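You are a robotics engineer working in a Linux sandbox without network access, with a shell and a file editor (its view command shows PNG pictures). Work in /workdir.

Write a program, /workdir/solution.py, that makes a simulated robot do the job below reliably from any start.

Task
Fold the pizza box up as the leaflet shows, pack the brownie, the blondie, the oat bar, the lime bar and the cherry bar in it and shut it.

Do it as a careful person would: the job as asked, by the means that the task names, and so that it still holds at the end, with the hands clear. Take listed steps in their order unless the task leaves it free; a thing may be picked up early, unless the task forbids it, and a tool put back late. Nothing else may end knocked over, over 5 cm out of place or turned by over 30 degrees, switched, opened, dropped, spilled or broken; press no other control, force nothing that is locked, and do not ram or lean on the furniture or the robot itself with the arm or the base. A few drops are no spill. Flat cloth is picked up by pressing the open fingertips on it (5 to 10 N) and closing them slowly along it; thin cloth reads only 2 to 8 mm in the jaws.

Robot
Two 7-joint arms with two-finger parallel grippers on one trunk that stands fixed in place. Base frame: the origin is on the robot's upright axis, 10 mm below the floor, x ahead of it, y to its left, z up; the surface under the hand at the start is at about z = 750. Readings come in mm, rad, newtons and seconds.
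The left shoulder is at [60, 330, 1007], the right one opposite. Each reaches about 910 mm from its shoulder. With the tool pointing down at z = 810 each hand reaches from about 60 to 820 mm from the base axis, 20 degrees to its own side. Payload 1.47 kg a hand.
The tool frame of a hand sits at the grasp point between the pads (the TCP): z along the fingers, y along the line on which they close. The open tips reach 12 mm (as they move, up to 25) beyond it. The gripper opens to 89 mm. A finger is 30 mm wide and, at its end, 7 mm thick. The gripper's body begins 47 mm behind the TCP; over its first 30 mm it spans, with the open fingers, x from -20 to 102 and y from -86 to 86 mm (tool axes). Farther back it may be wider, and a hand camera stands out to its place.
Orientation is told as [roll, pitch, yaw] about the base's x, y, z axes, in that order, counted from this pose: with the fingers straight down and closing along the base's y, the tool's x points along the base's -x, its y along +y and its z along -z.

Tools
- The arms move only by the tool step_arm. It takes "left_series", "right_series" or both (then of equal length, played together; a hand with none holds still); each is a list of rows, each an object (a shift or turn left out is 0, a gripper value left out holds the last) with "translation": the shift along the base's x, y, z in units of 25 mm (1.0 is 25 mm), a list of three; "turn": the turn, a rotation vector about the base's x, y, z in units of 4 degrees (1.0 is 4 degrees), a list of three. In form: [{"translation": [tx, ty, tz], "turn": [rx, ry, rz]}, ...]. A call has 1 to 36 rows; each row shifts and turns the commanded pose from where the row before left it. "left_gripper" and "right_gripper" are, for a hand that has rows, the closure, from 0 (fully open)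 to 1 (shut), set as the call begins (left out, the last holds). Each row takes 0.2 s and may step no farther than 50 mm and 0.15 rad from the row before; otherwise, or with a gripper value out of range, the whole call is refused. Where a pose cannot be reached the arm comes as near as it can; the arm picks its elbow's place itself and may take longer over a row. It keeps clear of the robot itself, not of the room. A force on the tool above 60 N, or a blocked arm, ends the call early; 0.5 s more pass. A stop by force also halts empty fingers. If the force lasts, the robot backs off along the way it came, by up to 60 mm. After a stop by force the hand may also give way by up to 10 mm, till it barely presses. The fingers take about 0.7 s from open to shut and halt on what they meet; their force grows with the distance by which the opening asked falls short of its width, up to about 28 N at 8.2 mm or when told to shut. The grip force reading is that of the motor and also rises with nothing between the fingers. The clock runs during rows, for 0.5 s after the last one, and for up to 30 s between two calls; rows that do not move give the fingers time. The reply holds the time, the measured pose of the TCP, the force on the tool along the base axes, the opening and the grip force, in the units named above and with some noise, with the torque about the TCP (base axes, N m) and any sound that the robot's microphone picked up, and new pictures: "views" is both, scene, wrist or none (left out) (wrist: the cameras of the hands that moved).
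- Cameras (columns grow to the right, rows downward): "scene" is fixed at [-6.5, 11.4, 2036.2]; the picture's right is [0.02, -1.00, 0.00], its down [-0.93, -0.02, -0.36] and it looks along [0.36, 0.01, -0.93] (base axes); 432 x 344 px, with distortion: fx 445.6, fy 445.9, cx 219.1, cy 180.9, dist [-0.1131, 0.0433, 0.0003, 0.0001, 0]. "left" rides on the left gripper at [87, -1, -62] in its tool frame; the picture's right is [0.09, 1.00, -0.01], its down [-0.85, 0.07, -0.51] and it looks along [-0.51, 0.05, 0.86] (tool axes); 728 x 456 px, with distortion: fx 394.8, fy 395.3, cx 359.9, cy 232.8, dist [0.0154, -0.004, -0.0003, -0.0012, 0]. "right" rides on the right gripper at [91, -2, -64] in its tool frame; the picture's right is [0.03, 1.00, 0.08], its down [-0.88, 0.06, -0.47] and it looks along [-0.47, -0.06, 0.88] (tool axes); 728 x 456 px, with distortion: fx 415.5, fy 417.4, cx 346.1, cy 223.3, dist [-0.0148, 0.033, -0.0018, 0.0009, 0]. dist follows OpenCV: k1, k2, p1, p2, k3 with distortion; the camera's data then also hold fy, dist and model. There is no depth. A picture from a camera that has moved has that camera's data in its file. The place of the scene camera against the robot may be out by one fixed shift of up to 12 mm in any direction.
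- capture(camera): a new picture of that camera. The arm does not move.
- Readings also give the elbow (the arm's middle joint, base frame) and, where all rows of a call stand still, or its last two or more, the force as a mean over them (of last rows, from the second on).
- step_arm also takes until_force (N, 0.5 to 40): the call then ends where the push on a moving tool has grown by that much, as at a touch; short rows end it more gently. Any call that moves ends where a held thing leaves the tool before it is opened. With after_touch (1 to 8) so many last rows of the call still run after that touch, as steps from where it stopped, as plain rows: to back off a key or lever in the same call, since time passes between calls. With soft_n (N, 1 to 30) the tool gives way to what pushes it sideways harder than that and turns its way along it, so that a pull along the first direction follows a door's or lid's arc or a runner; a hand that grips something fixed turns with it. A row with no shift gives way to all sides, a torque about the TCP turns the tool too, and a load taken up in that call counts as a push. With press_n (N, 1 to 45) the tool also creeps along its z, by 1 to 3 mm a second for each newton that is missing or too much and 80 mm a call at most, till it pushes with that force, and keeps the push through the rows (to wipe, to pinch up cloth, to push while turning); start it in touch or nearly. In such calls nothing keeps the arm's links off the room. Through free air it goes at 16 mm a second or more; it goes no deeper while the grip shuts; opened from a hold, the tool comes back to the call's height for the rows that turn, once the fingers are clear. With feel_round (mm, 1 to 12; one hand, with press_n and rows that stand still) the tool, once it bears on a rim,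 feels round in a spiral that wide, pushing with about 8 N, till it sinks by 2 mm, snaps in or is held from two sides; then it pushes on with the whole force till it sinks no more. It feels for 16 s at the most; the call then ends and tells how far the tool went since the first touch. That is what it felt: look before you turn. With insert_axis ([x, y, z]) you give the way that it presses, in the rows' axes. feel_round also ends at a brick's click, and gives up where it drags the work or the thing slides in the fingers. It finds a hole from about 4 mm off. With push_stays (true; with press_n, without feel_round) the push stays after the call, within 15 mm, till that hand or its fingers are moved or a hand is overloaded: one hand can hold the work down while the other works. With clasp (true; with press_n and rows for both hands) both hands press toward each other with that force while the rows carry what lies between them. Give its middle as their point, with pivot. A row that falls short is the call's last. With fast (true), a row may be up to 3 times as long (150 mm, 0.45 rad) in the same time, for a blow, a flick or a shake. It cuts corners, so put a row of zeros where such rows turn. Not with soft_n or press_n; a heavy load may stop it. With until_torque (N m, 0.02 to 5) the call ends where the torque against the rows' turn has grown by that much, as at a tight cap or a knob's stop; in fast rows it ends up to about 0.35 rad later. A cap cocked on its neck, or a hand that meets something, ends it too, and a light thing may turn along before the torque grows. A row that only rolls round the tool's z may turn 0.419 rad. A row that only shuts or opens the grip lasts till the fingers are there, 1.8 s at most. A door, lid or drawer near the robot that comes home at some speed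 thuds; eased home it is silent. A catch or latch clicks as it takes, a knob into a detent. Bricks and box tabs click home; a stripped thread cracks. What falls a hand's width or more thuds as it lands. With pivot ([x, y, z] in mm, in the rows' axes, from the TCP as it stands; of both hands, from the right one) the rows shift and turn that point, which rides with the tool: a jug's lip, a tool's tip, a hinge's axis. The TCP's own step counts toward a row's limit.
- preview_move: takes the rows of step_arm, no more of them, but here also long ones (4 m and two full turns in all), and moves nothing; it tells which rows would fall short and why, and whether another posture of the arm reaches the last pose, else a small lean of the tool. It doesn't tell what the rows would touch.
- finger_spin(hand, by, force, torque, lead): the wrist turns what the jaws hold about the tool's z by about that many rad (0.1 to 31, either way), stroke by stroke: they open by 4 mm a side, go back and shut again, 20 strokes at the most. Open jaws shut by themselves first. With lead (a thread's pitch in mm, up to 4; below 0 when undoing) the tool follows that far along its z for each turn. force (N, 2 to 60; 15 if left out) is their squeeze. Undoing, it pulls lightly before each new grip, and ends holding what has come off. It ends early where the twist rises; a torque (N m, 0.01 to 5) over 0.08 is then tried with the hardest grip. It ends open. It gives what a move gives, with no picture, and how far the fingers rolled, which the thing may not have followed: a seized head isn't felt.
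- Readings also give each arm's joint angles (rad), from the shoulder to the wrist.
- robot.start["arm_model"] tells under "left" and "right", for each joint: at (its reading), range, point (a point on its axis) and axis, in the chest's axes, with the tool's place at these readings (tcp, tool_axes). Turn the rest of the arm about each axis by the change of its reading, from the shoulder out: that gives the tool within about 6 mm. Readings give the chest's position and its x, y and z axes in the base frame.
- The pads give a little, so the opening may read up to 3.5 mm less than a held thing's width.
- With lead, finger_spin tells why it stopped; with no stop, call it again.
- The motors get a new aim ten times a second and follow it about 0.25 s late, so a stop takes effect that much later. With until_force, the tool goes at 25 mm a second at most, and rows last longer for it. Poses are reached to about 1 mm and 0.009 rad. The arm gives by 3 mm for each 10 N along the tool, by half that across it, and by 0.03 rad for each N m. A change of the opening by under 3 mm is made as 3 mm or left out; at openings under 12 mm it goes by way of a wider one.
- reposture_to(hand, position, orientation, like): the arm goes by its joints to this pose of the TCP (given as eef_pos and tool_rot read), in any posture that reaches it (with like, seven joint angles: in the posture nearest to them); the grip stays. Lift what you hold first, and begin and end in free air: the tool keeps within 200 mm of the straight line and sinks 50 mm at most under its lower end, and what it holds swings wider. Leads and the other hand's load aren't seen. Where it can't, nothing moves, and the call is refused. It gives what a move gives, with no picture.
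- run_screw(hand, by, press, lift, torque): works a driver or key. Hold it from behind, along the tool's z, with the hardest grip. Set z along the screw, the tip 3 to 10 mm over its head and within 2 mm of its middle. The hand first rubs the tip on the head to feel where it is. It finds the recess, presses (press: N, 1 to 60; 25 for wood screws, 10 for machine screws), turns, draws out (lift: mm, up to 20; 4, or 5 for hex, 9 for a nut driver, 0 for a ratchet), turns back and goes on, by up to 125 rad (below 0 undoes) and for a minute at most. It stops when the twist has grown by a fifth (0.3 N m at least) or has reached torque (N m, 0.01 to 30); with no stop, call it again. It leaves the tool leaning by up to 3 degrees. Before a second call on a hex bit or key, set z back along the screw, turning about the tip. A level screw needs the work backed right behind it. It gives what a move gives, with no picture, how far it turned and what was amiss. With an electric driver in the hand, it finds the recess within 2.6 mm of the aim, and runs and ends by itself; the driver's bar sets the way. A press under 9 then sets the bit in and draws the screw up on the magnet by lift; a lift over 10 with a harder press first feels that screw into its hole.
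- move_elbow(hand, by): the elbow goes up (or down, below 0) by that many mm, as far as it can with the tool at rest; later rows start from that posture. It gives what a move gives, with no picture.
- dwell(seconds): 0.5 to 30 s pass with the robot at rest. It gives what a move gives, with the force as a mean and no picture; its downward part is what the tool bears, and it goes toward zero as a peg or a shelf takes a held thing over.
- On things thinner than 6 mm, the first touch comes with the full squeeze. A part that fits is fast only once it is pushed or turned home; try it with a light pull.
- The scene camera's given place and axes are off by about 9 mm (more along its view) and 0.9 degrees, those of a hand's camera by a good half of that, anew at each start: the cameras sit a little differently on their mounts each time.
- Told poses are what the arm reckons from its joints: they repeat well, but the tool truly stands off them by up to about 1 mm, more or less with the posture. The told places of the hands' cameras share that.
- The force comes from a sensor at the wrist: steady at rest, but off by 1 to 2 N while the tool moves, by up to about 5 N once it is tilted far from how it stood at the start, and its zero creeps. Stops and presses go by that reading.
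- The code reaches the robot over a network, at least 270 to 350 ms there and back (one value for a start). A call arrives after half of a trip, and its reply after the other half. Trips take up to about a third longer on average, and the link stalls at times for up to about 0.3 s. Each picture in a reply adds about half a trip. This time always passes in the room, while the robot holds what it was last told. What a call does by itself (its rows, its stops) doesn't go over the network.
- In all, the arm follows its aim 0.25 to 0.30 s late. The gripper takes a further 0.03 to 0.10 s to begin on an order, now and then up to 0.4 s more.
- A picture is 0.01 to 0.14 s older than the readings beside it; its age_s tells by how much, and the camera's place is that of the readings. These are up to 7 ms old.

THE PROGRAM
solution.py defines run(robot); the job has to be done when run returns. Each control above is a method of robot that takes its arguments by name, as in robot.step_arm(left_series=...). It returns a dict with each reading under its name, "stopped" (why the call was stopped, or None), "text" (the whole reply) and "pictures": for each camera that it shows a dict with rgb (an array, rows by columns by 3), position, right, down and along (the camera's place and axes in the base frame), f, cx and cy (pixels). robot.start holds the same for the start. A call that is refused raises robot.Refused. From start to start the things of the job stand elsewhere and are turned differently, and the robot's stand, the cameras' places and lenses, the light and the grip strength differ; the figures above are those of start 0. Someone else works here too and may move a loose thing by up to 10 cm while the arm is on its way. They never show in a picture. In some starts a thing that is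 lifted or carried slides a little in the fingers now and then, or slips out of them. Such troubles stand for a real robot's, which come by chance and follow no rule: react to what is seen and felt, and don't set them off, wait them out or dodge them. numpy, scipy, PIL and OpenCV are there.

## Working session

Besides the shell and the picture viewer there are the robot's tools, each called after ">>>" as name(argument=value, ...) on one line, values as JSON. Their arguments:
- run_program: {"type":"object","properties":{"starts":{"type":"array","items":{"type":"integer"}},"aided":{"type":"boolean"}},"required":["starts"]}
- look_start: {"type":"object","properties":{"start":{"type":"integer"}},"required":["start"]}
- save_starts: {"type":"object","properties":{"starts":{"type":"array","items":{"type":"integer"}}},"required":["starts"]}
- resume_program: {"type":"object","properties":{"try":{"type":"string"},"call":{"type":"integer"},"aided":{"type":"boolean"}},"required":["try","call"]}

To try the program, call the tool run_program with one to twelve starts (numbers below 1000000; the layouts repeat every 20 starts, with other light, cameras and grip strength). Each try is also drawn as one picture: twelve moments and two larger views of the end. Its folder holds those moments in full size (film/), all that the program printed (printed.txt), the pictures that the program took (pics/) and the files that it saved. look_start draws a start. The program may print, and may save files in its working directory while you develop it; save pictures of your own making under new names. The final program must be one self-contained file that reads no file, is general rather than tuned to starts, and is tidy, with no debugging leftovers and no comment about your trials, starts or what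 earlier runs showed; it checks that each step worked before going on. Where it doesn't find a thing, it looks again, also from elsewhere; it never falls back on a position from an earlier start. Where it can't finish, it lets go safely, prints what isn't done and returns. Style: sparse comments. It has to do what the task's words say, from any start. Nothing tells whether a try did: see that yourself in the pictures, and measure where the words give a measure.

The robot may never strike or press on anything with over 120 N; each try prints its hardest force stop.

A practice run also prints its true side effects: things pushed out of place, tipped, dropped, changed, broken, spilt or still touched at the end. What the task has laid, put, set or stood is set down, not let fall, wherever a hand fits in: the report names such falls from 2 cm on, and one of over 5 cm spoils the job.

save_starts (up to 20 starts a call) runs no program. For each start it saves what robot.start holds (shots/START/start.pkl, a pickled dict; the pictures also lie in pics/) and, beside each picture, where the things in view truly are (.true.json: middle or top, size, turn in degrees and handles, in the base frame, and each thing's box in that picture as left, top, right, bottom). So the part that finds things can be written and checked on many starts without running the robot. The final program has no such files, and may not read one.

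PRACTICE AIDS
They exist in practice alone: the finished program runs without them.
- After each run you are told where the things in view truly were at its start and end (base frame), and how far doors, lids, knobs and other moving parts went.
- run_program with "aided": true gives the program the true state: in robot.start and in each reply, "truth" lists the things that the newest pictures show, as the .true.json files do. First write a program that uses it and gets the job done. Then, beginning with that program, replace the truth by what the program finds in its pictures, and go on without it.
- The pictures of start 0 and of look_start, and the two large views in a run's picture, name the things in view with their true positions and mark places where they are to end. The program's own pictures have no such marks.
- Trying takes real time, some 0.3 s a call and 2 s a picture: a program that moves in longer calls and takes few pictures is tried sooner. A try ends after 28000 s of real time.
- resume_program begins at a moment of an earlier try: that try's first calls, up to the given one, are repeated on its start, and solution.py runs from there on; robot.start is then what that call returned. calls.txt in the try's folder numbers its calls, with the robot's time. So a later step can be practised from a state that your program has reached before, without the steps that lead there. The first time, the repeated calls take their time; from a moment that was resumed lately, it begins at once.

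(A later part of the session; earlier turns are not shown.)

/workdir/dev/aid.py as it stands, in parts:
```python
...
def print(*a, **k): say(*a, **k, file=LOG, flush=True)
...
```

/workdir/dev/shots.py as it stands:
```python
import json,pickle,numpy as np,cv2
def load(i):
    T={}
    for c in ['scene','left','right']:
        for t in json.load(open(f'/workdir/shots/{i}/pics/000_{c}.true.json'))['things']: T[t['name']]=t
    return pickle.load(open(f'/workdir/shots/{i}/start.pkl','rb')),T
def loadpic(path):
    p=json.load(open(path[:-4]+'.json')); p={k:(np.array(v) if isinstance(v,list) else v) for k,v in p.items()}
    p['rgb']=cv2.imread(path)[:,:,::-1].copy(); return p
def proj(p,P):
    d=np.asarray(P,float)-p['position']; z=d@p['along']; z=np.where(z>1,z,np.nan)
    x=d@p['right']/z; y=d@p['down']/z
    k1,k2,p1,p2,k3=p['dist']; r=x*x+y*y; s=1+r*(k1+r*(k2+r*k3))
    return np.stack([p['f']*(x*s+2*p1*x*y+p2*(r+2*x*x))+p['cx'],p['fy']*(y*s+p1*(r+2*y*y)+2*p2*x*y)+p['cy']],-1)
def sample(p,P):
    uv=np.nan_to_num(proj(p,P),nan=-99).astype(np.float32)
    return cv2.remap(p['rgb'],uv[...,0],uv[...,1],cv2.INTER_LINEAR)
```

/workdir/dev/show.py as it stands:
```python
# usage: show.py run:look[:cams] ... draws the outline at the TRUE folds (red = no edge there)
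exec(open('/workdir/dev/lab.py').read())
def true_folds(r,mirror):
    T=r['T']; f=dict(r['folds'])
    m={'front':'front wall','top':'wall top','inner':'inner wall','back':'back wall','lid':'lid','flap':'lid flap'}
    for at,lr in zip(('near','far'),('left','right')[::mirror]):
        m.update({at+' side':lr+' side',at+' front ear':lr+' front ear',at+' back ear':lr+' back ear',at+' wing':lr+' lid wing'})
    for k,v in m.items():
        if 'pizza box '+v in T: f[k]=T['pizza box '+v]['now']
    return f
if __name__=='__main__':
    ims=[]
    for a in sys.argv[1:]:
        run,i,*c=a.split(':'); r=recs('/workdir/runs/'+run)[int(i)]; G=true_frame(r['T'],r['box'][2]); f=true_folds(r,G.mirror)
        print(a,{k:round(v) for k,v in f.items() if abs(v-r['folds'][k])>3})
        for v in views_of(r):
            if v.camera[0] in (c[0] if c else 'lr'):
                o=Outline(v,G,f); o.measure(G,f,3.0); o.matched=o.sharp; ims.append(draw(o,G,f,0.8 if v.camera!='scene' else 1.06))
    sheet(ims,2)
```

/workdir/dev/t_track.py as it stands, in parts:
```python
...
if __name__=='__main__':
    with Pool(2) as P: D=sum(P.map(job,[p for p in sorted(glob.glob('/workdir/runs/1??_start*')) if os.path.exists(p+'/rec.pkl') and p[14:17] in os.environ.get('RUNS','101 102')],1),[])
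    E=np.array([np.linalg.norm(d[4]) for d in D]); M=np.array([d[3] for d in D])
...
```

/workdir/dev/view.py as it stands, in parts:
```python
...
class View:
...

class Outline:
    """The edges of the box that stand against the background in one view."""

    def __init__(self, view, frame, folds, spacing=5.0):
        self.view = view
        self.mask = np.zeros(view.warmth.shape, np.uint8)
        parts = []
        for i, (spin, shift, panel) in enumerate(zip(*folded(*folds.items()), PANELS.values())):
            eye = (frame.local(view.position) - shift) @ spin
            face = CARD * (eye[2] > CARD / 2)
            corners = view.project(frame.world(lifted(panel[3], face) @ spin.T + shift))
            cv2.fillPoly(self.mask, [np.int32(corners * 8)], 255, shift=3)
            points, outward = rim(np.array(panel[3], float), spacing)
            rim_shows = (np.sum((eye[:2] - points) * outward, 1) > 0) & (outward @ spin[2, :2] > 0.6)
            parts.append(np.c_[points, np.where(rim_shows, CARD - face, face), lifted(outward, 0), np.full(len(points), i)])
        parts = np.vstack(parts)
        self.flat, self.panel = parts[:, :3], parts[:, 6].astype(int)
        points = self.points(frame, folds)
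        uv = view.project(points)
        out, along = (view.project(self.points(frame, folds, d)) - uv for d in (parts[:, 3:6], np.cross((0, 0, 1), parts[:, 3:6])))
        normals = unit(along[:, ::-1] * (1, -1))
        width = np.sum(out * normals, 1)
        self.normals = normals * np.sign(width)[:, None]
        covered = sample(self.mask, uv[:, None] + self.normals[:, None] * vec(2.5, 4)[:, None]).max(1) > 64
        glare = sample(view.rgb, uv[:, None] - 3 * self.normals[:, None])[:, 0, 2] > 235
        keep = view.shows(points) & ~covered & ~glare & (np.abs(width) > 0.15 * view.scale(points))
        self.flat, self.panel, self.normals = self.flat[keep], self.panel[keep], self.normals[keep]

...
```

>>> run_program(starts=[8,13,16,1,12,32], aided=true)

```text
start 8: the program ran to its end; ended at 1117 s after 557 calls; force stops 0; side effects: none; picture: runs/107_start8/film.png
truly, at the start (base frame, mm): pizza box middle [389.0, 18.0, 747.0], turned 9.0 degrees; brownie middle [636.0, 197.0, 770.0], turned -163.0 degrees; pizza box inside top [389.0, 20.0, 748.0], turned 9.0 degrees; blondie middle [626.0, 115.0, 769.0], turned -54.0 degrees; oat bar middle [604.0, 22.0, 769.0], turned -64.0 degrees; lime bar middle [595.0, -48.0, 769.0], turned 94.0 degrees; cherry bar middle [575.0, -156.0, 769.0], turned 154.0 degrees; pizza box right back ear middle [480.0, 149.0, 747.0], turned to 0.0 degrees (shut 90.0, open 0.0); pizza box back wall middle [371.0, 133.0, 747.0], turned to -0.0 degrees (shut 90.0, open 0.0); pizza box right lid wing middle [453.0, 261.0, 747.0], turned to 0.0 degrees (shut 90.0, open 0.0); pizza box lid middle [354.0, 242.0, 747.0], turned to 0.0 degrees (shut 90.0, open 0.0); pizza box inner wall middle [416.0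, -150.0, 747.0], turned to 0.0 degrees (shut 90.0, open 0.0); pizza box wall top middle [411.0, -123.0, 747.0], turned to -0.0 degrees (shut 90.0, open 0.0); pizza box front wall middle [407.0, -96.0, 747.0], turned to -0.0 degrees (shut 90.0, open 0.0); pizza box right side middle [498.0, 36.0, 747.0], turned to 0.0 degrees (shut 90.0, open 0.0); pizza box right front ear middle [517.0, -80.0, 747.0], turned to -0.0 degrees (shut 90.0, open 0.0)
truly, at the end (base frame, mm): pizza box inside top [380.0, -36.0, 748.0], turned -3.0 degrees; pizza box wall top middle [375.0, -126.0, 795.0], turned to 93.6 degrees (shut 90.0, open 0.0); pizza box front wall middle [374.0, -129.0, 771.0], turned to 89.4 degrees (shut 90.0, open 0.0); pizza box inner wall middle [375.0, -122.0, 771.0], turned to 85.6 degrees (shut 90.0, open 0.0); pizza box lid flap middle [375.0, -118.0, 769.0], turned to 85.0 degrees (shut 90.0, open 0.0); pizza box lid middle [380.0, -31.0, 792.0], turned to 94.6 degrees (shut 90.0, open 0.0); pizza box right lid wing middle [459.0, -37.0, 773.0], turned to 98.2 degrees (shut 90.0, open 0.0); pizza box left lid wing middle [301.0, -28.0, 773.0], turned to 98.1 degrees (shut 90.0, open 0.0); pizza box right side middle [465.0, -42.0, 771.0], turned to 91.5 degrees (shut 90.0, open 0.0); pizza box left side middle [294.0, -33.0, 771.0], turned to 91.5 degrees (shut 90.0, open 0.0); pizza box back wall middle [385.0, 55.0, 771.0], turned to 87.5 degrees (shut 90.0, open 0.0); pulp strainer middle [314.0, -465.0, 759.0], turned -102.0 degrees; marble slab middle [609.0, 21.0, 752.0], turned -99.0 degrees; spouted juice bowl middle [543.0, -495.0, 774.0], turned -41.0 degrees
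truly, parts that move: pizza box right back ear turns from 90 (shut) to 0 (open) degrees: 0 at the start, -78.9 to 171.1 on the way, 89.5 at the end; pizza box back wall turns from 90 (shut) to 0 (open) degrees: -0 at the start, -0.2 to 90.7 on the way, 87.5 at the end; pizza box right lid wing turns from 90 (shut) to 0 (open) degrees: 0 at the start, 0 to 172 on the way, 98.2 at the end; pizza box lid turns from 90 (shut) to 0 (open) degrees: 0 at the start, 0 to 94.7 on the way, 94.6 at the end; pizza box inner wall turns from 90 (shut) to 0 (open) degrees: 0 at the start, 0 to 109 on the way, 85.6 at the end; pizza box wall top turns from 90 (shut) to 0 (open) degrees: -0 at the start, -0 to 98 on the way, 93.6 at the end; pizza box front wall turns from 90 (shut) to 0 (open) degrees: -0 at the start, -0 to 91.3 on the way, 89.4 at the end; pizza box right side turns from 90 (shut) to 0 (open) degrees: 0 at the start, 0 to 161.7 on the way, 91.5 at the end
DONE

start 13: the program ran to its end; ended at 1230 s after 603 calls; force stops 0; side effects: none; picture: runs/107_start13/film.png
truly, at the start (base frame, mm): pizza box middle [380.0, -63.0, 732.0], turned -5.0 degrees; brownie middle [650.0, 147.0, 754.0], turned -28.0 degrees; pizza box inside top [380.0, -61.0, 733.0], turned -5.0 degrees; blondie middle [621.0, -104.0, 753.0], turned -115.0 degrees; oat bar middle [628.0, -31.0, 754.0], turned -113.0 degrees; lime bar middle [638.0, 56.0, 753.0], turned -81.0 degrees; cherry bar middle [610.0, -183.0, 753.0], turned -163.0 degrees; pizza box right front ear middle [480.0, -190.0, 732.0], turned to -0.0 degrees (shut 90.0, open 0.0); pizza box wall top middle [368.0, -206.0, 732.0], turned to -0.0 degrees (shut 90.0, open 0.0); pizza box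 inner wall middle [365.0, -233.0, 732.0], turned to 0.0 degrees (shut 90.0, open 0.0); pizza box front wall middle [370.0, -179.0, 732.0], turned to -0.0 degrees (shut 90.0, open 0.0); pizza box right side middle [490.0, -73.0, 732.0], turned to 0.0 degrees (shut 90.0, open 0.0); pizza box right lid wing middle [500.0, 157.0, 732.0], turned to 0.0 degrees (shut 90.0, open 0.0); pizza box lid middle [400.0, 162.0, 732.0], turned to 0.0 degrees (shut 90.0, open 0.0); pizza box back wall middle [390.0, 52.0, 732.0], turned to -0.0 degrees (shut 90.0, open 0.0); pizza box right back ear middle [500.0, 42.0, 732.0], turned to 0.0 degrees (shut 90.0, open 0.0)
truly, at the end (base frame, mm): pizza box inside top [407.0, -60.0, 733.0], turned -1.0 degrees; pizza box wall top middle [406.0, -150.0, 780.0], turned to 93.8 degrees (shut 90.0, open 0.0); pizza box front wall middle [406.0, -154.0, 756.0], turned to 89.4 degrees (shut 90.0, open 0.0); pizza box inner wall middle [406.0, -147.0, 756.0], turned to 85.4 degrees (shut 90.0, open 0.0); pizza box lid flap middle [406.0, -142.0, 754.0], turned to 85.2 degrees (shut 90.0, open 0.0); pizza box lid middle [407.0, -55.0, 777.0], turned to 94.5 degrees (shut 90.0, open 0.0); pizza box right lid wing middle [486.0, -59.0, 758.0], turned to 100.7 degrees (shut 90.0, open 0.0); pizza box left lid wing middle [329.0, -56.0, 758.0], turned to 100.7 degrees (shut 90.0, open 0.0); pizza box right side middle [493.0, -63.0, 756.0], turned to 91.5 degrees (shut 90.0, open 0.0); pizza box left side middle [321.0, -61.0, 756.0], turned to 91.5 degrees (shut 90.0, open 0.0); pizza box back wall middle [408.0, 31.0, 756.0], turned to 87.6 degrees (shut 90.0, open 0.0); pulp strainer middle [409.0, -485.0, 743.0], turned -59.0 degrees;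 marble slab middle [632.0, -19.0, 736.0], turned -98.0 degrees
truly, parts that move: pizza box right front ear turns from 90 (shut) to 0 (open) degrees: -0 at the start, -78.9 to 170.5 on the way, 89.6 at the end; pizza box wall top turns from 90 (shut) to 0 (open) degrees: -0 at the start, -0 to 97.5 on the way, 93.8 at the end; pizza box inner wall turns from 90 (shut) to 0 (open) degrees: 0 at the start, 0 to 109 on the way, 85.4 at the end; pizza box front wall turns from 90 (shut) to 0 (open) degrees: -0 at the start, -0 to 91.3 on the way, 89.4 at the end; pizza box right side turns from 90 (shut) to 0 (open) degrees: 0 at the start, 0 to 161.7 on the way, 91.5 at the end; pizza box right lid wing turns from 90 (shut) to 0 (open) degrees: 0 at the start, 0 to 172 on the way, 100.7 at the end; pizza box lid turns from 90 (shut) to 0 (open) degrees: 0 at the start, 0 to 94.5 on the way, 94.5 at the end; pizza box back wall turns from 90 (shut) to 0 (open) degrees: -0 at the start, -0.2 to 90.8 on the way, 87.6 at the end
FAILED pack_bar 0 Failure('no more bars are to be seen')
FAILED pack_bar 1 Failure('no more bars are to be seen')
DONE

start 16: the program ran to its end; ended at 1186 s after 581 calls; force stops 0; side effects: none; picture: runs/107_start16/film.png
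truly, at the start (base frame, mm): pizza box middle [428.0, 35.0, 744.0], turned 19.0 degrees; brownie middle [663.0, 83.0, 765.0], turned -87.0 degrees; pizza box inside top [427.0, 37.0, 745.0], turned 19.0 degrees; blondie middle [614.0, -161.0, 765.0], turned -144.0 degrees; oat bar middle [648.0, -3.0, 764.0], turned 9.0 degrees; lime bar middle [636.0, -77.0, 765.0], turned 114.0 degrees; cherry bar middle [682.0, 167.0, 765.0], turned -36.0 degrees; pizza box back wall middle [389.0, 145.0, 744.0], turned to -0.0 degrees (shut 90.0, open 0.0); pizza box right back ear middle [494.0, 180.0, 744.0], turned to 0.0 degrees (shut 90.0, open 0.0); pizza box lid middle [353.0, 249.0, 744.0], turned to 0.0 degrees (shut 90.0, open 0.0); pizza box right lid wing middle [447.0, 285.0, 744.0], turned to 0.0 degrees (shut 90.0, open 0.0); pizza box left back ear middle [285.0, 108.0, 744.0], turned to 0.0 degrees (shut 90.0, open 0.0); pizza box right side middle [532.0, 72.0, 744.0], turned to 0.0 degrees (shut 90.0, open 0.0); pizza box left lid wing middle [257.0, 219.0, 744.0], turned to 0.0 degrees (shut 90.0, open 0.0); pizza box inner wall middle [484.0, -125.0, 744.0], turned to 0.0 degrees (shut 90.0, open 0.0); pizza box left front ear middle [362.0, -112.0, 744.0], turned to -0.0 degrees (shut 90.0, open 0.0)
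truly, at the end (base frame, mm): pizza box inside top [404.0, -30.0, 745.0], turned -8.0 degrees; pizza box wall top middle [391.0, -119.0, 792.0], turned to 93.7 degrees (shut 90.0, open 0.0); pizza box front wall middle [391.0, -122.0, 768.0], turned to 89.4 degrees (shut 90.0, open 0.0); pizza box inner wall middle [392.0, -115.0, 768.0], turned to 85.5 degrees (shut 90.0, open 0.0); pizza box lid flap middle [392.0, -111.0, 766.0], turned to 85.1 degrees (shut 90.0, open 0.0); pizza box lid middle [405.0, -24.0, 788.0], turned to 94.5 degrees (shut 90.0, open 0.0); pizza box right lid wing middle [482.0, -38.0, 770.0], turned to 100.7 degrees (shut 90.0, open 0.0); pizza box left lid wing middle [327.0, -16.0, 770.0], turned to 100.6 degrees (shut 90.0, open 0.0); pizza box right side middle [489.0, -44.0, 768.0], turned to 91.4 degrees (shut 90.0, open 0.0); pizza box left side middle [319.0, -19.0, 768.0], turned to 91.2 degrees (shut 90.0, open 0.0); pizza box back wall middle [417.0, 60.0, 768.0], turned to 87.6 degrees (shut 90.0, open 0.0); pulp strainer middle [456.0, -442.0, 756.0], turned -121.0 degrees; marble slab middle [644.0, -11.0, 748.0], turned -101.0 degrees
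truly, parts that move: pizza box back wall turns from 90 (shut) to 0 (open) degrees: -0 at the start, -0.2 to 90.8 on the way, 87.6 at the end; pizza box right back ear turns from 90 (shut) to 0 (open) degrees: 0 at the start, -78.9 to 171.2 on the way, 93.5 at the end; pizza box lid turns from 90 (shut) to 0 (open) degrees: 0 at the start, 0 to 94.5 on the way, 94.5 at the end; pizza box right lid wing turns from 90 (shut) to 0 (open) degrees: 0 at the start, 0 to 172 on the way, 100.7 at the end; pizza box left back ear turns from 90 (shut) to 0 (open) degrees: 0 at the start, -78.9 to 171.1 on the way, 92.9 at the end; pizza box right side turns from 90 (shut) to 0 (open) degrees: 0 at the start, 0 to 161.7 on the way, 91.4 at the end; pizza box left lid wing turns from 90 (shut) to 0 (open) degrees: 0 at the start, 0 to 171.9 on the way, 100.6 at the end; pizza box inner wall turns from 90 (shut) to 0 (open) degrees: 0 at the start, 0 to 108.2 on the way, 85.5 at the end
DONE

start 1: the program ran to its end; ended at 1271 s after 601 calls; force stops 0; side effects: none; picture: runs/107_start1/film.png
truly, at the start (base frame, mm): pizza box middle [460.0, -171.0, 744.0], turned 29.0 degrees; brownie middle [628.0, -67.0, 766.0], turned 58.0 degrees; pizza box inside top [459.0, -169.0, 745.0], turned 29.0 degrees; blondie middle [602.0, 72.0, 765.0], turned 26.0 degrees; oat bar middle [655.0, -141.0, 765.0], turned 152.0 degrees; lime bar middle [612.0, 2.0, 766.0], turned 169.0 degrees; cherry bar middle [575.0, 146.0, 766.0], turned 109.0 degrees; pizza box right lid wing middle [438.0, 79.0, 744.0], turned to 0.0 degrees (shut 90.0, open 0.0); pizza box lid flap middle [300.0, 121.0, 744.0], turned to 0.0 degrees (shut 90.0, open 0.0); pizza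 box lid middle [351.0, 28.0, 744.0], turned to 0.0 degrees (shut 90.0, open 0.0); pizza box left side middle [362.0, -224.0, 744.0], turned to 0.0 degrees (shut 90.0, open 0.0); pizza box front wall middle [515.0, -272.0, 744.0], turned to -0.0 degrees (shut 90.0, open 0.0); pizza box left front ear middle [419.0, -327.0, 744.0], turned to -0.0 degrees (shut 90.0, open 0.0); pizza box wall top middle [528.0, -296.0, 744.0], turned to -0.0 degrees (shut 90.0, open 0.0); pizza box right back ear middle [501.0, -17.0, 744.0], turned to 0.0 degrees (shut 90.0, open 0.0); pizza box inner wall middle [541.0, -320.0, 744.0], turned to 0.0 degrees (shut 90.0, open 0.0)
truly, at the end (base frame, mm): pizza box inside top [372.0, -116.0, 745.0], turned 2.0 degrees; pizza box wall top middle [375.0, -206.0, 792.0], turned to 93.3 degrees (shut 90.0, open 0.0); pizza box front wall middle [375.0, -209.0, 768.0], turned to 89.4 degrees (shut 90.0, open 0.0); pizza box inner wall middle [375.0, -202.0, 768.0], turned to 85.9 degrees (shut 90.0, open 0.0); pizza box lid flap middle [375.0, -197.0, 766.0], turned to 85.2 degrees (shut 90.0, open 0.0); pizza box lid middle [371.0, -110.0, 789.0], turned to 94.5 degrees (shut 90.0, open 0.0); pizza box right lid wing middle [450.0, -110.0, 770.0], turned to 100.7 degrees (shut 90.0, open 0.0); pizza box right side middle [458.0, -114.0, 768.0], turned to 91.5 degrees (shut 90.0, open 0.0); pizza box left lid wing middle [293.0, -116.0, 770.0], turned to 100.4 degrees (shut 90.0, open 0.0); pizza box left side middle [286.0, -120.0, 768.0], turned to 91.2 degrees (shut 90.0, open 0.0); pizza box back wall middle [368.0, -25.0, 768.0], turned to 87.6 degrees (shut 90.0, open 0.0); marble slab middle [614.0, 9.0, 749.0], turned -76.0 degrees
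truly, parts that move: pizza box right lid wing turns from 90 (shut) to 0 (open) degrees: 0 at the start, 0 to 172 on the way, 100.7 at the end; pizza box lid flap turns from 90 (shut) to 0 (open) degrees: 0 at the start, 0 to 101.3 on the way, 85.2 at the end; pizza box lid turns from 90 (shut) to 0 (open) degrees: 0 at the start, 0 to 94.5 on the way, 94.5 at the end; pizza box left side turns from 90 (shut) to 0 (open) degrees: 0 at the start, 0 to 161.6 on the way, 91.2 at the end; pizza box front wall turns from 90 (shut) to 0 (open) degrees: -0 at the start, -0 to 91.4 on the way, 89.4 at the end; pizza box left front ear turns from 90 (shut) to 0 (open) degrees: -0 at the start, -78.9 to 171.9 on the way, 89.6 at the end; pizza box wall top turns from 90 (shut) to 0 (open) degrees: -0 at the start, -0 to 95.1 on the way, 93.3 at the end; pizza box right back ear turns from 90 (shut) to 0 (open) degrees: 0 at the start, -78.9 to 172 on the way, 92.8 at the end
FAILED pack_bar 0 Failure('the bar lies off its place')
DONE

start 12: the program ran to its end; ended at 1168 s after 567 calls; force stops 0; side effects: none; picture: runs/107_start12/film.png
truly, at the start (base frame, mm): pizza box middle [392.0, -59.0, 735.0], turned 177.0 degrees; brownie middle [580.0, 125.0, 757.0], turned 120.0 degrees; pizza box inside top [391.0, -60.0, 737.0], turned 177.0 degrees; blondie middle [631.0, -26.0, 757.0], turned -138.0 degrees; oat bar middle [608.0, 39.0, 756.0], turned -92.0 degrees; lime bar middle [553.0, 210.0, 757.0], turned 129.0 degrees; cherry bar middle [652.0, -105.0, 757.0], turned -38.0 degrees; pizza box inner wall middle [401.0, 111.0, 735.0], turned to 0.0 degrees (shut 90.0, open 0.0); pizza box wall top middle [399.0, 84.0, 735.0], turned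 to -0.0 degrees (shut 90.0, open 0.0); pizza box front wall middle [398.0, 57.0, 735.0], turned to -0.0 degrees (shut 90.0, open 0.0); pizza box back wall middle [385.0, -174.0, 735.0], turned to -0.0 degrees (shut 90.0, open 0.0); pizza box left back ear middle [495.0, -180.0, 735.0], turned to 0.0 degrees (shut 90.0, open 0.0); pizza box left front ear middle [508.0, 53.0, 735.0], turned to -0.0 degrees (shut 90.0, open 0.0); pizza box left side middle [502.0, -65.0, 735.0], turned to 0.0 degrees (shut 90.0, open 0.0); pizza box right front ear middle [288.0, 65.0, 735.0], turned to -0.0 degrees (shut 90.0, open 0.0); pizza box lid middle [379.0, -285.0, 735.0], turned to 0.0 degrees (shut 90.0, open 0.0)
truly, at the end (base frame, mm): pizza box inside top [384.0, 41.0, 737.0], turned -177.0 degrees; pizza box wall top middle [380.0, 131.0, 783.0], turned to 93.4 degrees (shut 90.0, open 0.0); pizza box front wall middle [379.0, 135.0, 759.0], turned to 89.4 degrees (shut 90.0, open 0.0); pizza box inner wall middle [380.0, 128.0, 759.0], turned to 85.7 degrees (shut 90.0, open 0.0); pizza box lid flap middle [380.0, 123.0, 757.0], turned to 85.0 degrees (shut 90.0, open 0.0); pizza box lid middle [384.0, 36.0, 780.0], turned to 94.6 degrees (shut 90.0, open 0.0); pizza box left lid wing middle [463.0, 42.0, 761.0], turned to 99.0 degrees (shut 90.0, open 0.0); pizza box left side middle [469.0, 47.0, 759.0], turned to 91.5 degrees (shut 90.0, open 0.0); pizza box right lid wing middle [305.0, 35.0, 761.0], turned to 98.9 degrees (shut 90.0, open 0.0); pizza box right side middle [298.0, 39.0, 759.0], turned to 91.5 degrees (shut 90.0, open 0.0); pizza box back wall middle [388.0, -50.0, 759.0], turned to 87.5 degrees (shut 90.0, open 0.0); marble slab middle [613.0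, 40.0, 740.0], turned -74.0 degrees
truly, parts that move: pizza box inner wall turns from 90 (shut) to 0 (open) degrees: 0 at the start, 0 to 109.4 on the way, 85.7 at the end; pizza box wall top turns from 90 (shut) to 0 (open) degrees: -0 at the start, -0 to 97.7 on the way, 93.4 at the end; pizza box front wall turns from 90 (shut) to 0 (open) degrees: -0 at the start, -0 to 91.4 on the way, 89.4 at the end; pizza box back wall turns from 90 (shut) to 0 (open) degrees: -0 at the start, -0.2 to 90.8 on the way, 87.5 at the end; pizza box left back ear turns from 90 (shut) to 0 (open) degrees: 0 at the start, -78.9 to 172 on the way, 89.5 at the end; pizza box left front ear turns from 90 (shut) to 0 (open) degrees: -0 at the start, -78.9 to 171.1 on the way, 89.6 at the end; pizza box left side turns from 90 (shut) to 0 (open) degrees: 0 at the start, 0 to 161.6 on the way, 91.5 at the end; pizza box right front ear turns from 90 (shut) to 0 (open) degrees: -0 at the start, -78.9 to 172 on the way, 89.6 at the end
DONE

start 32: the program ran to its end; ended at 933 s after 426 calls; force stops 0; side effects: none; picture: runs/107_start32/film.png
truly, at the start (base frame, mm): pizza box middle [392.0, -59.0, 735.0], turned 177.0 degrees; brownie middle [580.0, 125.0, 757.0], turned 120.0 degrees; pizza box inside top [391.0, -60.0, 737.0], turned 177.0 degrees; blondie middle [631.0, -26.0, 757.0], turned -138.0 degrees; oat bar middle [608.0, 39.0, 756.0], turned -92.0 degrees; lime bar middle [553.0, 210.0, 757.0], turned 129.0 degrees; cherry bar middle [652.0, -105.0, 757.0], turned -38.0 degrees; pizza box back wall middle [385.0, -174.0, 735.0], turned to -0.0 degrees (shut 90.0, open 0.0); pizza box left back ear middle [495.0, -180.0, 735.0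], turned to 0.0 degrees (shut 90.0, open 0.0); pizza box lid middle [379.0, -285.0, 735.0], turned to 0.0 degrees (shut 90.0, open 0.0); pizza box left lid wing middle [479.0, -293.0, 735.0], turned to 0.0 degrees (shut 90.0, open 0.0); pizza box left side middle [502.0, -65.0, 735.0], turned to 0.0 degrees (shut 90.0, open 0.0); pizza box right back ear middle [275.0, -168.0, 735.0], turned to 0.0 degrees (shut 90.0, open 0.0); pizza box right lid wing middle [278.0, -282.0, 735.0], turned to 0.0 degrees (shut 90.0, open 0.0); pizza box inner wall middle [401.0, 111.0, 735.0], turned to 0.0 degrees (shut 90.0, open 0.0); pizza box wall top middle [399.0, 84.0, 735.0], turned to -0.0 degrees (shut 90.0, open 0.0)
truly, at the end (base frame, mm): pizza box middle [377.0, 37.0, 735.0], turned -178.0 degrees; brownie middle [580.0, 125.0, 757.0], turned 120.0 degrees; pizza box inside top [377.0, 35.0, 737.0], turned -178.0 degrees; blondie middle [631.0, -26.0, 757.0], turned -138.0 degrees; oat bar middle [608.0, 39.0, 756.0], turned -92.0 degrees; lime bar middle [553.0, 210.0, 757.0], turned 129.0 degrees; cherry bar middle [652.0, -105.0, 757.0], turned -38.0 degrees; pizza box right back ear middle [321.0, -50.0, 759.0], turned to 96.9 degrees (shut 90.0, open 0.0); pizza box left back ear middle [440.0, -46.0, 758.0], turned to 96.5 degrees (shut 90.0, open 0.0); pizza box lid flap middle [390.0, -295.0, 735.0], turned to 0.1 degrees (shut 90.0, open 0.0); pizza box lid middle [386.0, -189.0, 735.0], turned to -0.0 degrees (shut 90.0, open 0.0); pizza box back wall middle [382.0, -79.0, 735.0], turned to 0.0 degrees (shut 90.0, open 0.0); pizza box right lid wing middle [286.0, -196.0, 736.0], turned to 1.3 degrees (shut 90.0, open 0.0); pizza box left lid wing middle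 [487.0, -189.0, 735.0], turned to -0.0 degrees (shut 90.0, open 0.0); pizza box right side middle [291.0, 33.0, 759.0], turned to 90.9 degrees (shut 90.0, open 0.0); pizza box left side middle [463.0, 40.0, 759.0], turned to 91.6 degrees (shut 90.0, open 0.0)
truly, parts that move: pizza box back wall turns from 90 (shut) to 0 (open) degrees: -0 at the start, -0.2 to 0.5 on the way, 0 at the end; pizza box left back ear turns from 90 (shut) to 0 (open) degrees: 0 at the start, -78.9 to 172 on the way, 96.5 at the end; pizza box lid turns from 90 (shut) to 0 (open) degrees: 0 at the start, -0.5 to 0.2 on the way, -0 at the end; pizza box left lid wing turns from 90 (shut) to 0 (open) degrees: 0 at the start, 0 to 8 on the way, -0 at the end; pizza box left side turns from 90 (shut) to 0 (open) degrees: 0 at the start, 0 to 161.7 on the way, 91.6 at the end; pizza box right back ear turns from 90 (shut) to 0 (open) degrees: 0 at the start, -78.9 to 170.6 on the way, 96.9 at the end; pizza box right lid wing turns from 90 (shut) to 0 (open) degrees: 0 at the start, 0 to 7.7 on the way, 1.3 at the end; pizza box inner wall turns from 90 (shut) to 0 (open) degrees: 0 at the start, 0 to 109.3 on the way, 85.1 at the end
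FAILED crease_wings 0 Failure('the far wing stands at 0 degrees')
FAILED crease_wings 1 Failure('the box is not to be seen')
FAILED fold_flap 0 Failure('the box is not to be seen')
FAILED fold_flap 1 Failure('the box is not to be seen')
FAILED fold_flap 2 Failure('the box is not to be seen')
GAVE UP
```

```bash
cd /workdir; grep -v -e ' over' -e ' home' -e latched -e 'ear flat' -e raised runs/107_start32/log.txt | cut -c1-170 | sed 's/  */ /g'; for s in 8 13 16 1 12; do echo == $s; grep -e packed -e UNSEEN runs/107_start$s/log.txt | sed 's/  */ /g; s/array//g; s/q 0.00//; s/, (\[[^]]*\]))$//; s/packed//' | tr '\n' ' '; echo; done
```

```text
survey 
 err [ 0. -0.1 0.2] ('left', 'right', 'scene') slab [612.4 38. 746.2] [ 74.7 434. 0. ] 0.87 goal [380. 36. 734.2] 2.0 leaflet 728.3915788546501 6.5
crease_sides 
 L4 t=60 ok 0.88 moved 2.1 err [1.1 1.2] -0.1 
 L5 t=81 ok 0.90 moved 2.3 err [0.8 1.3] -0.1 
 L6 t=95 ok 0.79 moved 2.7 err [ 1. -1.2] 0.1 ns:2 fs:0
 loaded [-2.4 -0.9] [-148.9 0.1 0.1] F[-44 -5 13] [149.4 -0.1 0.3] F[41 0 3] ['ELBOW 399', 'ELBOW 377']
 pry [-145.5 1.3 19.1] F[-2 0 0] [147. -1.5 20.5] F[1 0 0] Ls=22 Rs=21 
 L7 t=121 ok 0.81 moved 5.5 err [ 0.9 -0.7] 0.1 Ls=20 ns:12 fs:19
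fold_sides 
 L8 t=129 ok 0.82 moved 0.2 err [ 1. -0.6] 0.1 ns:12 fs:20
 flat [-63.2 0.7 12.1] F[-1 1 25] [52.1 1.2 4.4] F[ 2 -1 43] Rs=161 Rfe=-79 Rbe=-79 
 flat [-53.1 -0.3 4.1] F[-2 -3 47] [65.3 0.7 11.4] F[ 3 2 34] Ls=162 Rs=94 Lfe=-79 Rfe=-44 Lbe=-79 Rbe=-44 
 L9 t=205 ok 0.85 moved 4.6 err [2.2 0.4] -0.5 Ls=94 Lbe=-44 ns:96 fs:97
fold_ears 
 L10 t=211 ok 0.74 moved 0.3 err [2.2 0.2] -0.5 
 L11 t=323 ok 0.51 moved 9.9 err [-1.9 -0.3] 0.4 Lbe=97 Rbe=97
crease_front 
 L12 t=350 ok 0.75 moved 9.4 err [0.4 0.2] 0.3 Ls=92 Rs=92
 L13 t=353 ok 0.70 moved 0.4 err [0.3 0.4] 0.3 
 loaded [-0.5 1.3] [ -0.4 -206.8 0.2] F[ 0 -21 4] [-4.3 51.7 4.1] F[ 2 12 46] 
 pry [ 1.7 -203.7 19.5] F[0 0 0] [-4.2 52.3 4.2] F[-1 3 50] wt=3 iw=15 
 L14 t=387 ok 0.66 moved 5.5 err [ 0.2 -0.8] 0.1 fw=46 wt=3 iw=16 f:41
lock_front 
 L15 t=393 ok 0.67 moved 2.5 err [0.5 1.5] -0.1 f:41
 low [-50.5 -42.3 3.2] F[0 2 1] [-51.9 52.9 4.2] F[-1 2 47] 
 L16 t=471 ok 0.71 moved 4.9 err [-0.6 -2.3] 0.5 f:89
crease_wings 
 L17 t=488 ok 0.73 moved 3.8 err [1. 0.4] 0.1 nw:35 fw:0
 loaded [-0.5 -0.2] [-66. 235.2 2.7] F[0 0 0] [124.4 239.2 0. ] F[10 1 18] 
 pry [-96.7 242.4 6.2] F[0 0 0] [135.4 239.2 16.1] F[0 0 0] 
 L18 t=522 ok 0.67 moved 52.7 err [0.4 0.3] 0.3 nw:70 fw:0
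 L19 t=534 ok 0.67 moved 1.2 err [0.9 0.2] 0.1 nw:59 fw:0
FAILED Failure('the far wing stands at 0 degrees') [('crease_wings', 1258)] []
 failed 
crease_wings 1
 L21 t=557 ok 0.76 moved 1.8 err [-0.2 0.9] 0.1 b:2 l:0
 L22 t=571 ok 0.50 moved 6.5 err [ 1.6 -0.9] -0.9 
 L23 t=587 ok 0.53 moved 5.0 err [ 1. -1.3] -0.7 
 L24 t=605 ok 0.56 moved 6.3 err [ 0.1 -4.9] -0.2 nw:51 fw:1
 loaded [ 0.1 -0.1] [-67.3 235.6 3.5] F[0 0 0] [124.1 239.2 -0.1] F[10 1 18] 
 pry [-96.8 241.4 6.4] F[0 0 0] [136.1 239.4 16.6] F[-1 0 0] 
 L25 lost 0.20
FAILED Failure('the box is not to be seen') [('crease_wings', 1258), ('crease', 1015), ('hover', 954), ('approach', 870)] []
 failed 
crease_wings 2
 L27 t=674 ok 0.67 moved 60.0 err [-0.8 -0.7] 0.1 b:6 l:0
 L28 t=691 ok 0.50 moved 6.4 err [1.1 0.8] -0.9 
 L29 t=706 ok 0.46 moved 6.5 err [ 1.1 -0.8] -0.9 
 L30 t=723 ok 0.52 moved 1.9 err [ 0.8 -1.3] -0.6 nw:49 fw:25
raise_back 
 L31 t=742 ok 0.58 moved 3.9 err [-0.2 -3.5] 0.0 
 wing up [ 24.5 -46.5 3.2] F[-2 0 41] 
 L32 t=773 ok 0.47 moved 3.5 err [-1.9 -5.5] -0.2 b:3 l:12
 back [ 25.6 -44.6 3.2] F[-1 1 40] 
 lid down [ 25.6 -44.6 3.2] F[-1 0 41] [ 0.9 288.1 33.8] F[-1 0 0] 
fold_flap 
 L33 lost 0.19
FAILED Failure('the box is not to be seen') [('fold_flap', 1290), ('approach', 870)] []
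 failed 
fold_flap 1
 L35 t=851 ok 0.71 moved 7.7 err [-0.4 -0.4] 0.2 b:1 l:0
 L36 lost 0.23
FAILED Failure('the box is not to be seen') [('fold_flap', 1290), ('approach', 870)] []
 failed 
fold_flap 2
 L38 t=898 ok 0.67 moved 1.4 err [-0.6 -0.7] 0.0 b:6 l:0
 L39 lost 0.23
FAILED Failure('the box is not to be seen') [('fold_flap', 1290), ('approach', 870)] []
 failed 
== 8
  [-29. 4. 3.]  ('cherry bar', ([ 1.8, -1.6]), -1   [31. 3. 3.]  ('brownie', ([0. , 0.5]), 0   [-31. -48. 3.]  ('blondie', ([0.3, 1.2]), 0   [ 33. -48. 3.]  ('lime bar', ([0.5, 0.8]), -1   [ 0. 56. 3.]  ('oat bar', ([-0.8, 0.4]), 1 
== 13
  [-29. 4. 3.]  ('cherry bar', ([1.9, 1.5]), 0   [31. 3. 3.]  ('blondie', ([-0.1, -0.1]), 0   [-34. -49. 3.]  ('brownie', ([-1. , 0.2]), 0   [ 31. -46. 3.]  ('oat bar', ([-1.2, 2.5]), 0   [-1. 57. 3.]  ('lime bar', ([-0.3, -1.3]), 0 
== 16
  [-31. 5. 3.]  ('blondie', ([-1.3, -0.4]), 0   [31. 6. 3.]  ('lime bar', ([-0.9, 0. ]), 0   [-31. -47. 3.]  ('brownie', ([-0.5, -0.2]), -1   [ 30. -45. 3.]  ('cherry bar', ([-1.6, 0.7]), 0   [-0. 56. 3.]  ('oat bar', ([-1. , -1.6]), -1 
== 1
  [-29. 4. 3.]  ('cherry bar', ([1.3, 2.7]), 0   [30. 3. 3.]  ('blondie', ([-1.2, 1.4]), 0   [-26. -50. 3.]  ('brownie', ([2.9, 0.6]), 0   [ 33. -55. 3.]  ('oat bar', ([-0.1, 1.1]), 0   [-1. 56. 3.]  ('lime bar', ([-0.2, 0.8]), 0 
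== 12
  [-30. 3. 3.]  ('lime bar', ([ 2.1, -0.1]), 0   [31. 2. 3.]  ('brownie', ([ 0.9, -0. ]), 0   [-31. -48. 3.]  ('oat bar', ([ 1.6, -0.9]), 1   [ 30. -45. 3.]  ('cherry bar', ([-0.3, 0.4]), 0   [-1. 56. 3.]  ('blondie', ([-0.6, 3.3]), 0 
```

```bash
cd /workdir && python3 dev/show.py 107_start32:17:lrs 107_start32:33:lrs; cat > /tmp/sat.py <<'E'
exec(open('/workdir/dev/lab.py').read())
out=[]
for i in range(80):
    s,T=load(i)
    for c in ('left','right','scene'):
        im=np.asarray(s['pictures'][c]['rgb']); out.append((round(float((im[...,0]>250).mean()),2),round(float((im[...,2]>235).mean()),2),i,c[0]))
print(sorted(out)[::-1][:16])
E
python3 /tmp/sat.py; sed -n '/oat bar/,/^shut/p' runs/107_start1/log.txt | cut -c1-150 | sed 's/  */ /g' | head -16
```

```text
107_start32:17:lrs {}
107_start32:33:lrs {'back': 0, 'lid': 0, 'near wing': 1, 'far wing': 0}
[(0.39, 0.44, 32, 'l'), (0.35, 0.01, 67, 'l'), (0.33, 0.04, 49, 'r'), (0.31, 0.05, 47, 'l'), (0.28, 0.01, 42, 'r'), (0.28, 0.0, 78, 'l'), (0.26, 0.03, 64, 'r'), (0.26, 0.0, 66, 'l'), (0.25, 0.03, 42, 'l'), (0.24, 0.01, 29, 'l'), (0.24, 0.0, 2, 'r'), (0.23, 0.02, 73, 'l'), (0.2, 0.13, 20, 's'), (0.2, 0.01, 45, 'r'), (0.2, 0.0, 79, 'l'), (0.19, 0.01, 37, 'l')]
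 hover [281.1 -34. 12. ] q 0.89 ('oat bar', array([ 0.6, -0.7]), -1, array([-2.6, -1. ]))
 grip 3.2:0.0 grip 1.9:0.7 grip 0.6:3.4 L39 t=1032 ok 0.59 moved 3.3 err [0. 1.] 0.1 
 set [ 31. -47.9 7.2] F[ 0 -1 0] 
 L40 t=1046 ok 0.62 moved 9.8 err [-0.8 7.1] -0.0 
 L41 t=1050 ok 0.60 moved 0.3 err [-0.9 6.8] -0.0 
 packed [ 33. -55. 3.] q 0.00 ('oat bar', array([-0.1, 1.1]), 0, array([-1., 1.]))
FAILED Failure('the bar lies off its place') [] []
 failed 
pack_bar 1
 L43 t=1075 ok 0.83 moved 9.2 err [ 0.7 -1.3] 0.4 b:15 l:1
 L44 t=1088 ok 0.83 moved 2.6 err [ 2.6 -0.8] 0.6 
 L45 t=1100 ok 0.66 moved 6.2 err [-0.4 -0.4] -0.4 
pack_bar 
 L46 t=1112 ok 0.80 moved 4.0 err [ 1. -1.6] 0.2 
 hover [240.4 110.9 12. ] q 0.69 ('lime bar', array([-2.4, -1.1]), 0, array([-2. , -0.4]))
 grip 3.2:0.0 grip 1.9:0.0 grip 0.6:1.4 grip -0.7:6.6 L48 t=1157 ok 0.72 moved 3.7 err [1.6 0.6] -0.1 
```

View /workdir/v/b.png

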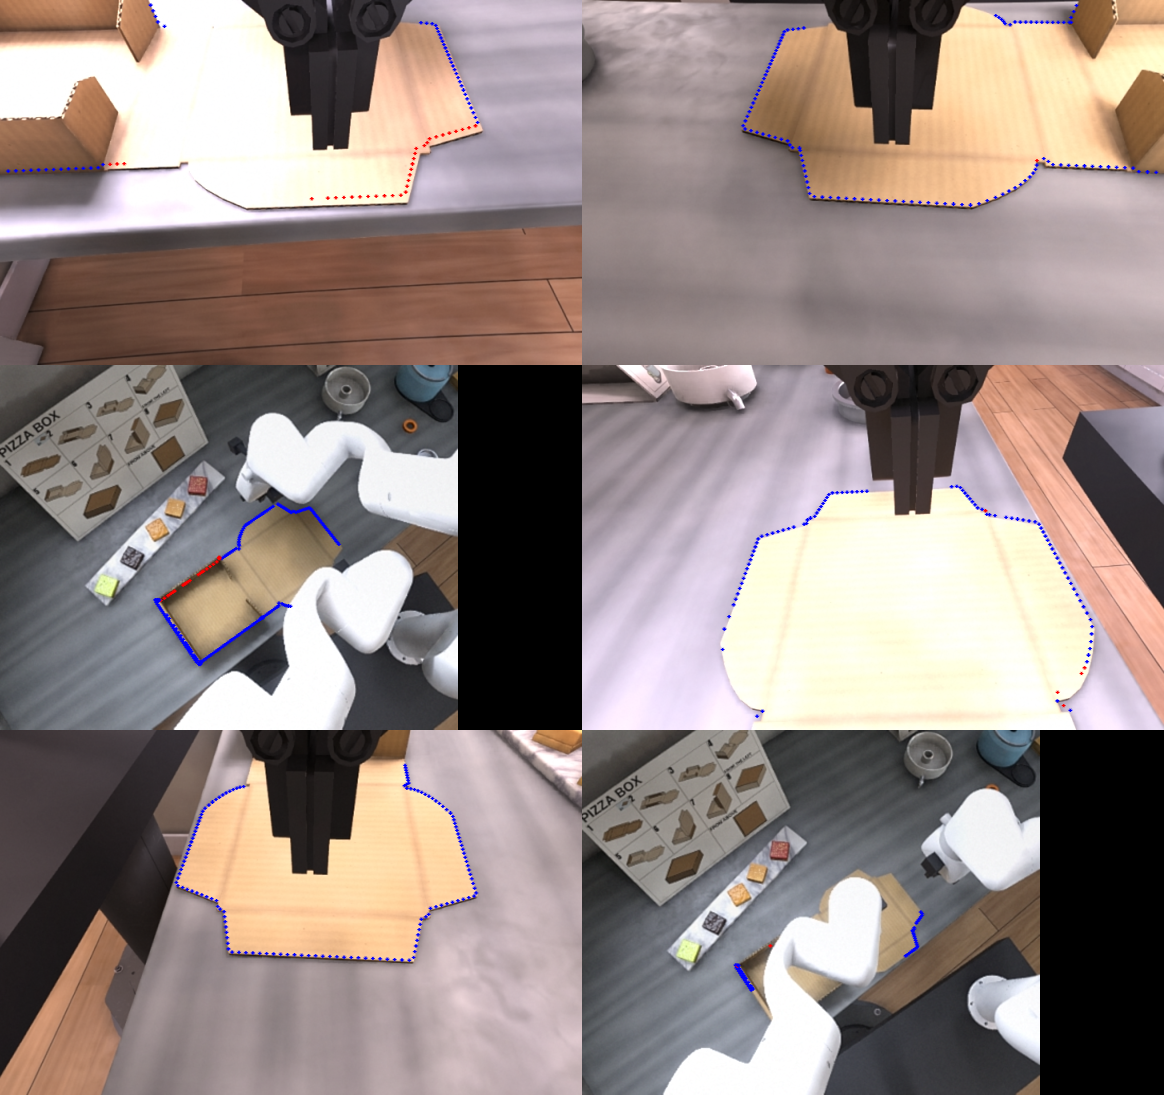

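```bash
cd /workdir && python3 - <<'E'
import glob,re,collections
D=collections.defaultdict(list)
for p in sorted(glob.glob('runs/10[67]_start*/log.txt')):
    t=open(p).read()
    for m in re.finditer(r"hover[^\n]*\('([a-z ]+)'[^\n]*\n((?:\s+grip [-0-9.:]+)+)",t):
        f=[float(x.split(':')[1]) for x in m.group(2).split()[1::2]]
        D[m.group(1)].append(f[-3:])
for k,v in D.items(): print(k,' | '.join(' '.join('%.1f'%x for x in f) for f in sorted(v,key=lambda f:f[-1])))
E
cat > /tmp/vb.py <<'E'
_init=View.__init__
def _i(self,*a,**k):
    _init(self,*a,**k); self.warmth=self.warmth+np.maximum(0,self.rgb[...,1]-215)
View.__init__=_i
exec(open('/workdir/dev/view.py').read().split('class Outline')[1].join(['class Outline','']).replace('[:, 0, 2] > 235','[:, 0, 2] > 250'))
E
RUNS=107 ONLY=32; sed -i "s/and p\[14:17\] in os.environ.get('RUNS','101 102')\]/and p[14:17] in os.environ.get('RUNS','101 102') and p.endswith(os.environ.get('ONLY',''))]/" dev/t_track.py
(RUNS=107 ONLY=t32 python3 dev/t_track.py same | cut -c1-120 > /tmp/o1 &  RUNS=107 ONLY=t32 python3 dev/t_track.py same /tmp/vb.py | cut -c1-120 > /tmp/o2; wait); cat /tmp/o1 /tmp/o2
```

```text
lime bar 0.1 0.0 2.4 | 0.1 0.1 2.5 | 0.0 0.8 2.8 | 0.0 0.7 3.1 | 0.1 0.5 3.3 | 0.8 1.6 3.4 | 0.1 0.8 3.6 | 0.1 1.2 3.7 | 0.0 0.0 4.4 | 0.0 1.4 6.6
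blondie 0.0 0.1 1.9 | 0.0 0.0 2.6 | 0.1 0.5 2.7 | 0.0 0.0 3.0 | 0.1 0.0 3.1 | 0.0 1.5 3.2 | 0.5 1.2 3.3 | 0.1 0.2 3.4 | 0.2 1.6 3.4 | 1.0 0.1 3.7 | 0.0 1.7 3.7
cherry bar 0.1 0.2 1.8 | 0.1 1.0 1.9 | 0.0 0.1 1.9 | 0.0 0.1 1.9 | 0.1 0.0 2.0 | 0.1 1.5 2.1 | 0.0 0.0 2.5 | 0.1 1.0 2.6 | 0.0 1.6 2.9 | 0.5 1.5 3.3 | 0.1 1.4 4.2
oat bar 0.0 0.5 2.3 | 0.3 2.4 | 1.0 0.1 2.5 | 0.0 0.7 2.9 | 0.1 1.4 2.9 | 0.0 0.6 3.0 | 0.0 0.1 3.2 | 0.1 0.0 3.4 | 0.0 0.7 3.4 | 1.6 1.1 3.6 | 0.0 1.4 4.2
brownie 1.3 0.6 1.2 | 1.3 1.5 1.3 | 1.2 1.1 1.4 | 0.7 1.0 1.5 | 1.0 1.3 1.8 | 0.0 1.9 | 1.0 1.6 2.2 | 0.0 1.6 2.4 | 1.0 1.3 2.5 | 1.1 1.7 3.1
32 pos err 50/90/98 [1.5 4.1 9.8] yaw 90 0.92 match 2/10/50 [19.6 25.1 67.3] time 3.63
107_start32 17 crease_wings 0.73 [1.  0.4] {'near wing': (35, 0)}
107_start32 18 crease_wings 0.67 [0.4 0.3] {'near wing': (70, 0)}
107_start32 19 crease_wings 0.67 [0.9 0.2] {'near wing': (59, 0)}
107_start32 24 crease_wings 0.56 [ 0.1 -4.9] {'near wing': (51, 0)}
107_start32 25 crease_wings 0.20 [14.8 -7. ] {'near wing': (53, 1), 'far wing': (95, 0)}
107_start32 30 crease_wings 0.52 [ 0.8 -1.3] {'near wing': (49, 1), 'far wing': (25, 0)}
107_start32 32 raise_back 0.47 [-1.9 -5.5] {}
107_start32 33 fold_flap 0.19 [ 3.1 -2.8] {'lid': (15, 0)}
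107_start32 36 fold_flap 0.23 [ 2.2 -1. ] {'lid': (15, 0)}
107_start32 39 fold_flap 0.23 [ 1.4 -1.1] {}
32 pos err 50/90/98 [1.4 3.4 9.4] yaw 90 0.86 match 2/10/50 [19.1 25.2 66.1] time 4.17
107_start32 6 crease_sides 0.73 [ 1.2 -1. ] {'near side': (78, 0)}
107_start32 17 crease_wings 0.71 [1.  0.4] {'near wing': (35, 0)}
107_start32 18 crease_wings 0.65 [0.5 0.4] {'near wing': (70, 0)}
107_start32 19 crease_wings 0.67 [0.8 0.2] {'near wing': (59, 0)}
107_start32 24 crease_wings 0.56 [ 0.1 -4.9] {'near wing': (51, 0)}
107_start32 25 crease_wings 0.19 [14.1 -7.8] {'near wing': (70, 1), 'far wing': (85, 0)}
107_start32 30 crease_wings 0.50 [ 0.6 -1.1] {'near wing': (47, 1), 'far wing': (25, 0)}
107_start32 32 raise_back 0.52 [-1.5 -5.1] {}
107_start32 33 fold_flap 0.23 [ 1.9 -1.7] {'lid': (15, 0)}
107_start32 36 fold_flap 0.23 [ 2.1 -1.4] {'lid': (14, 0)}
107_start32 39 fold_flap 0.19 [ 1.9 -1.8] {}
```

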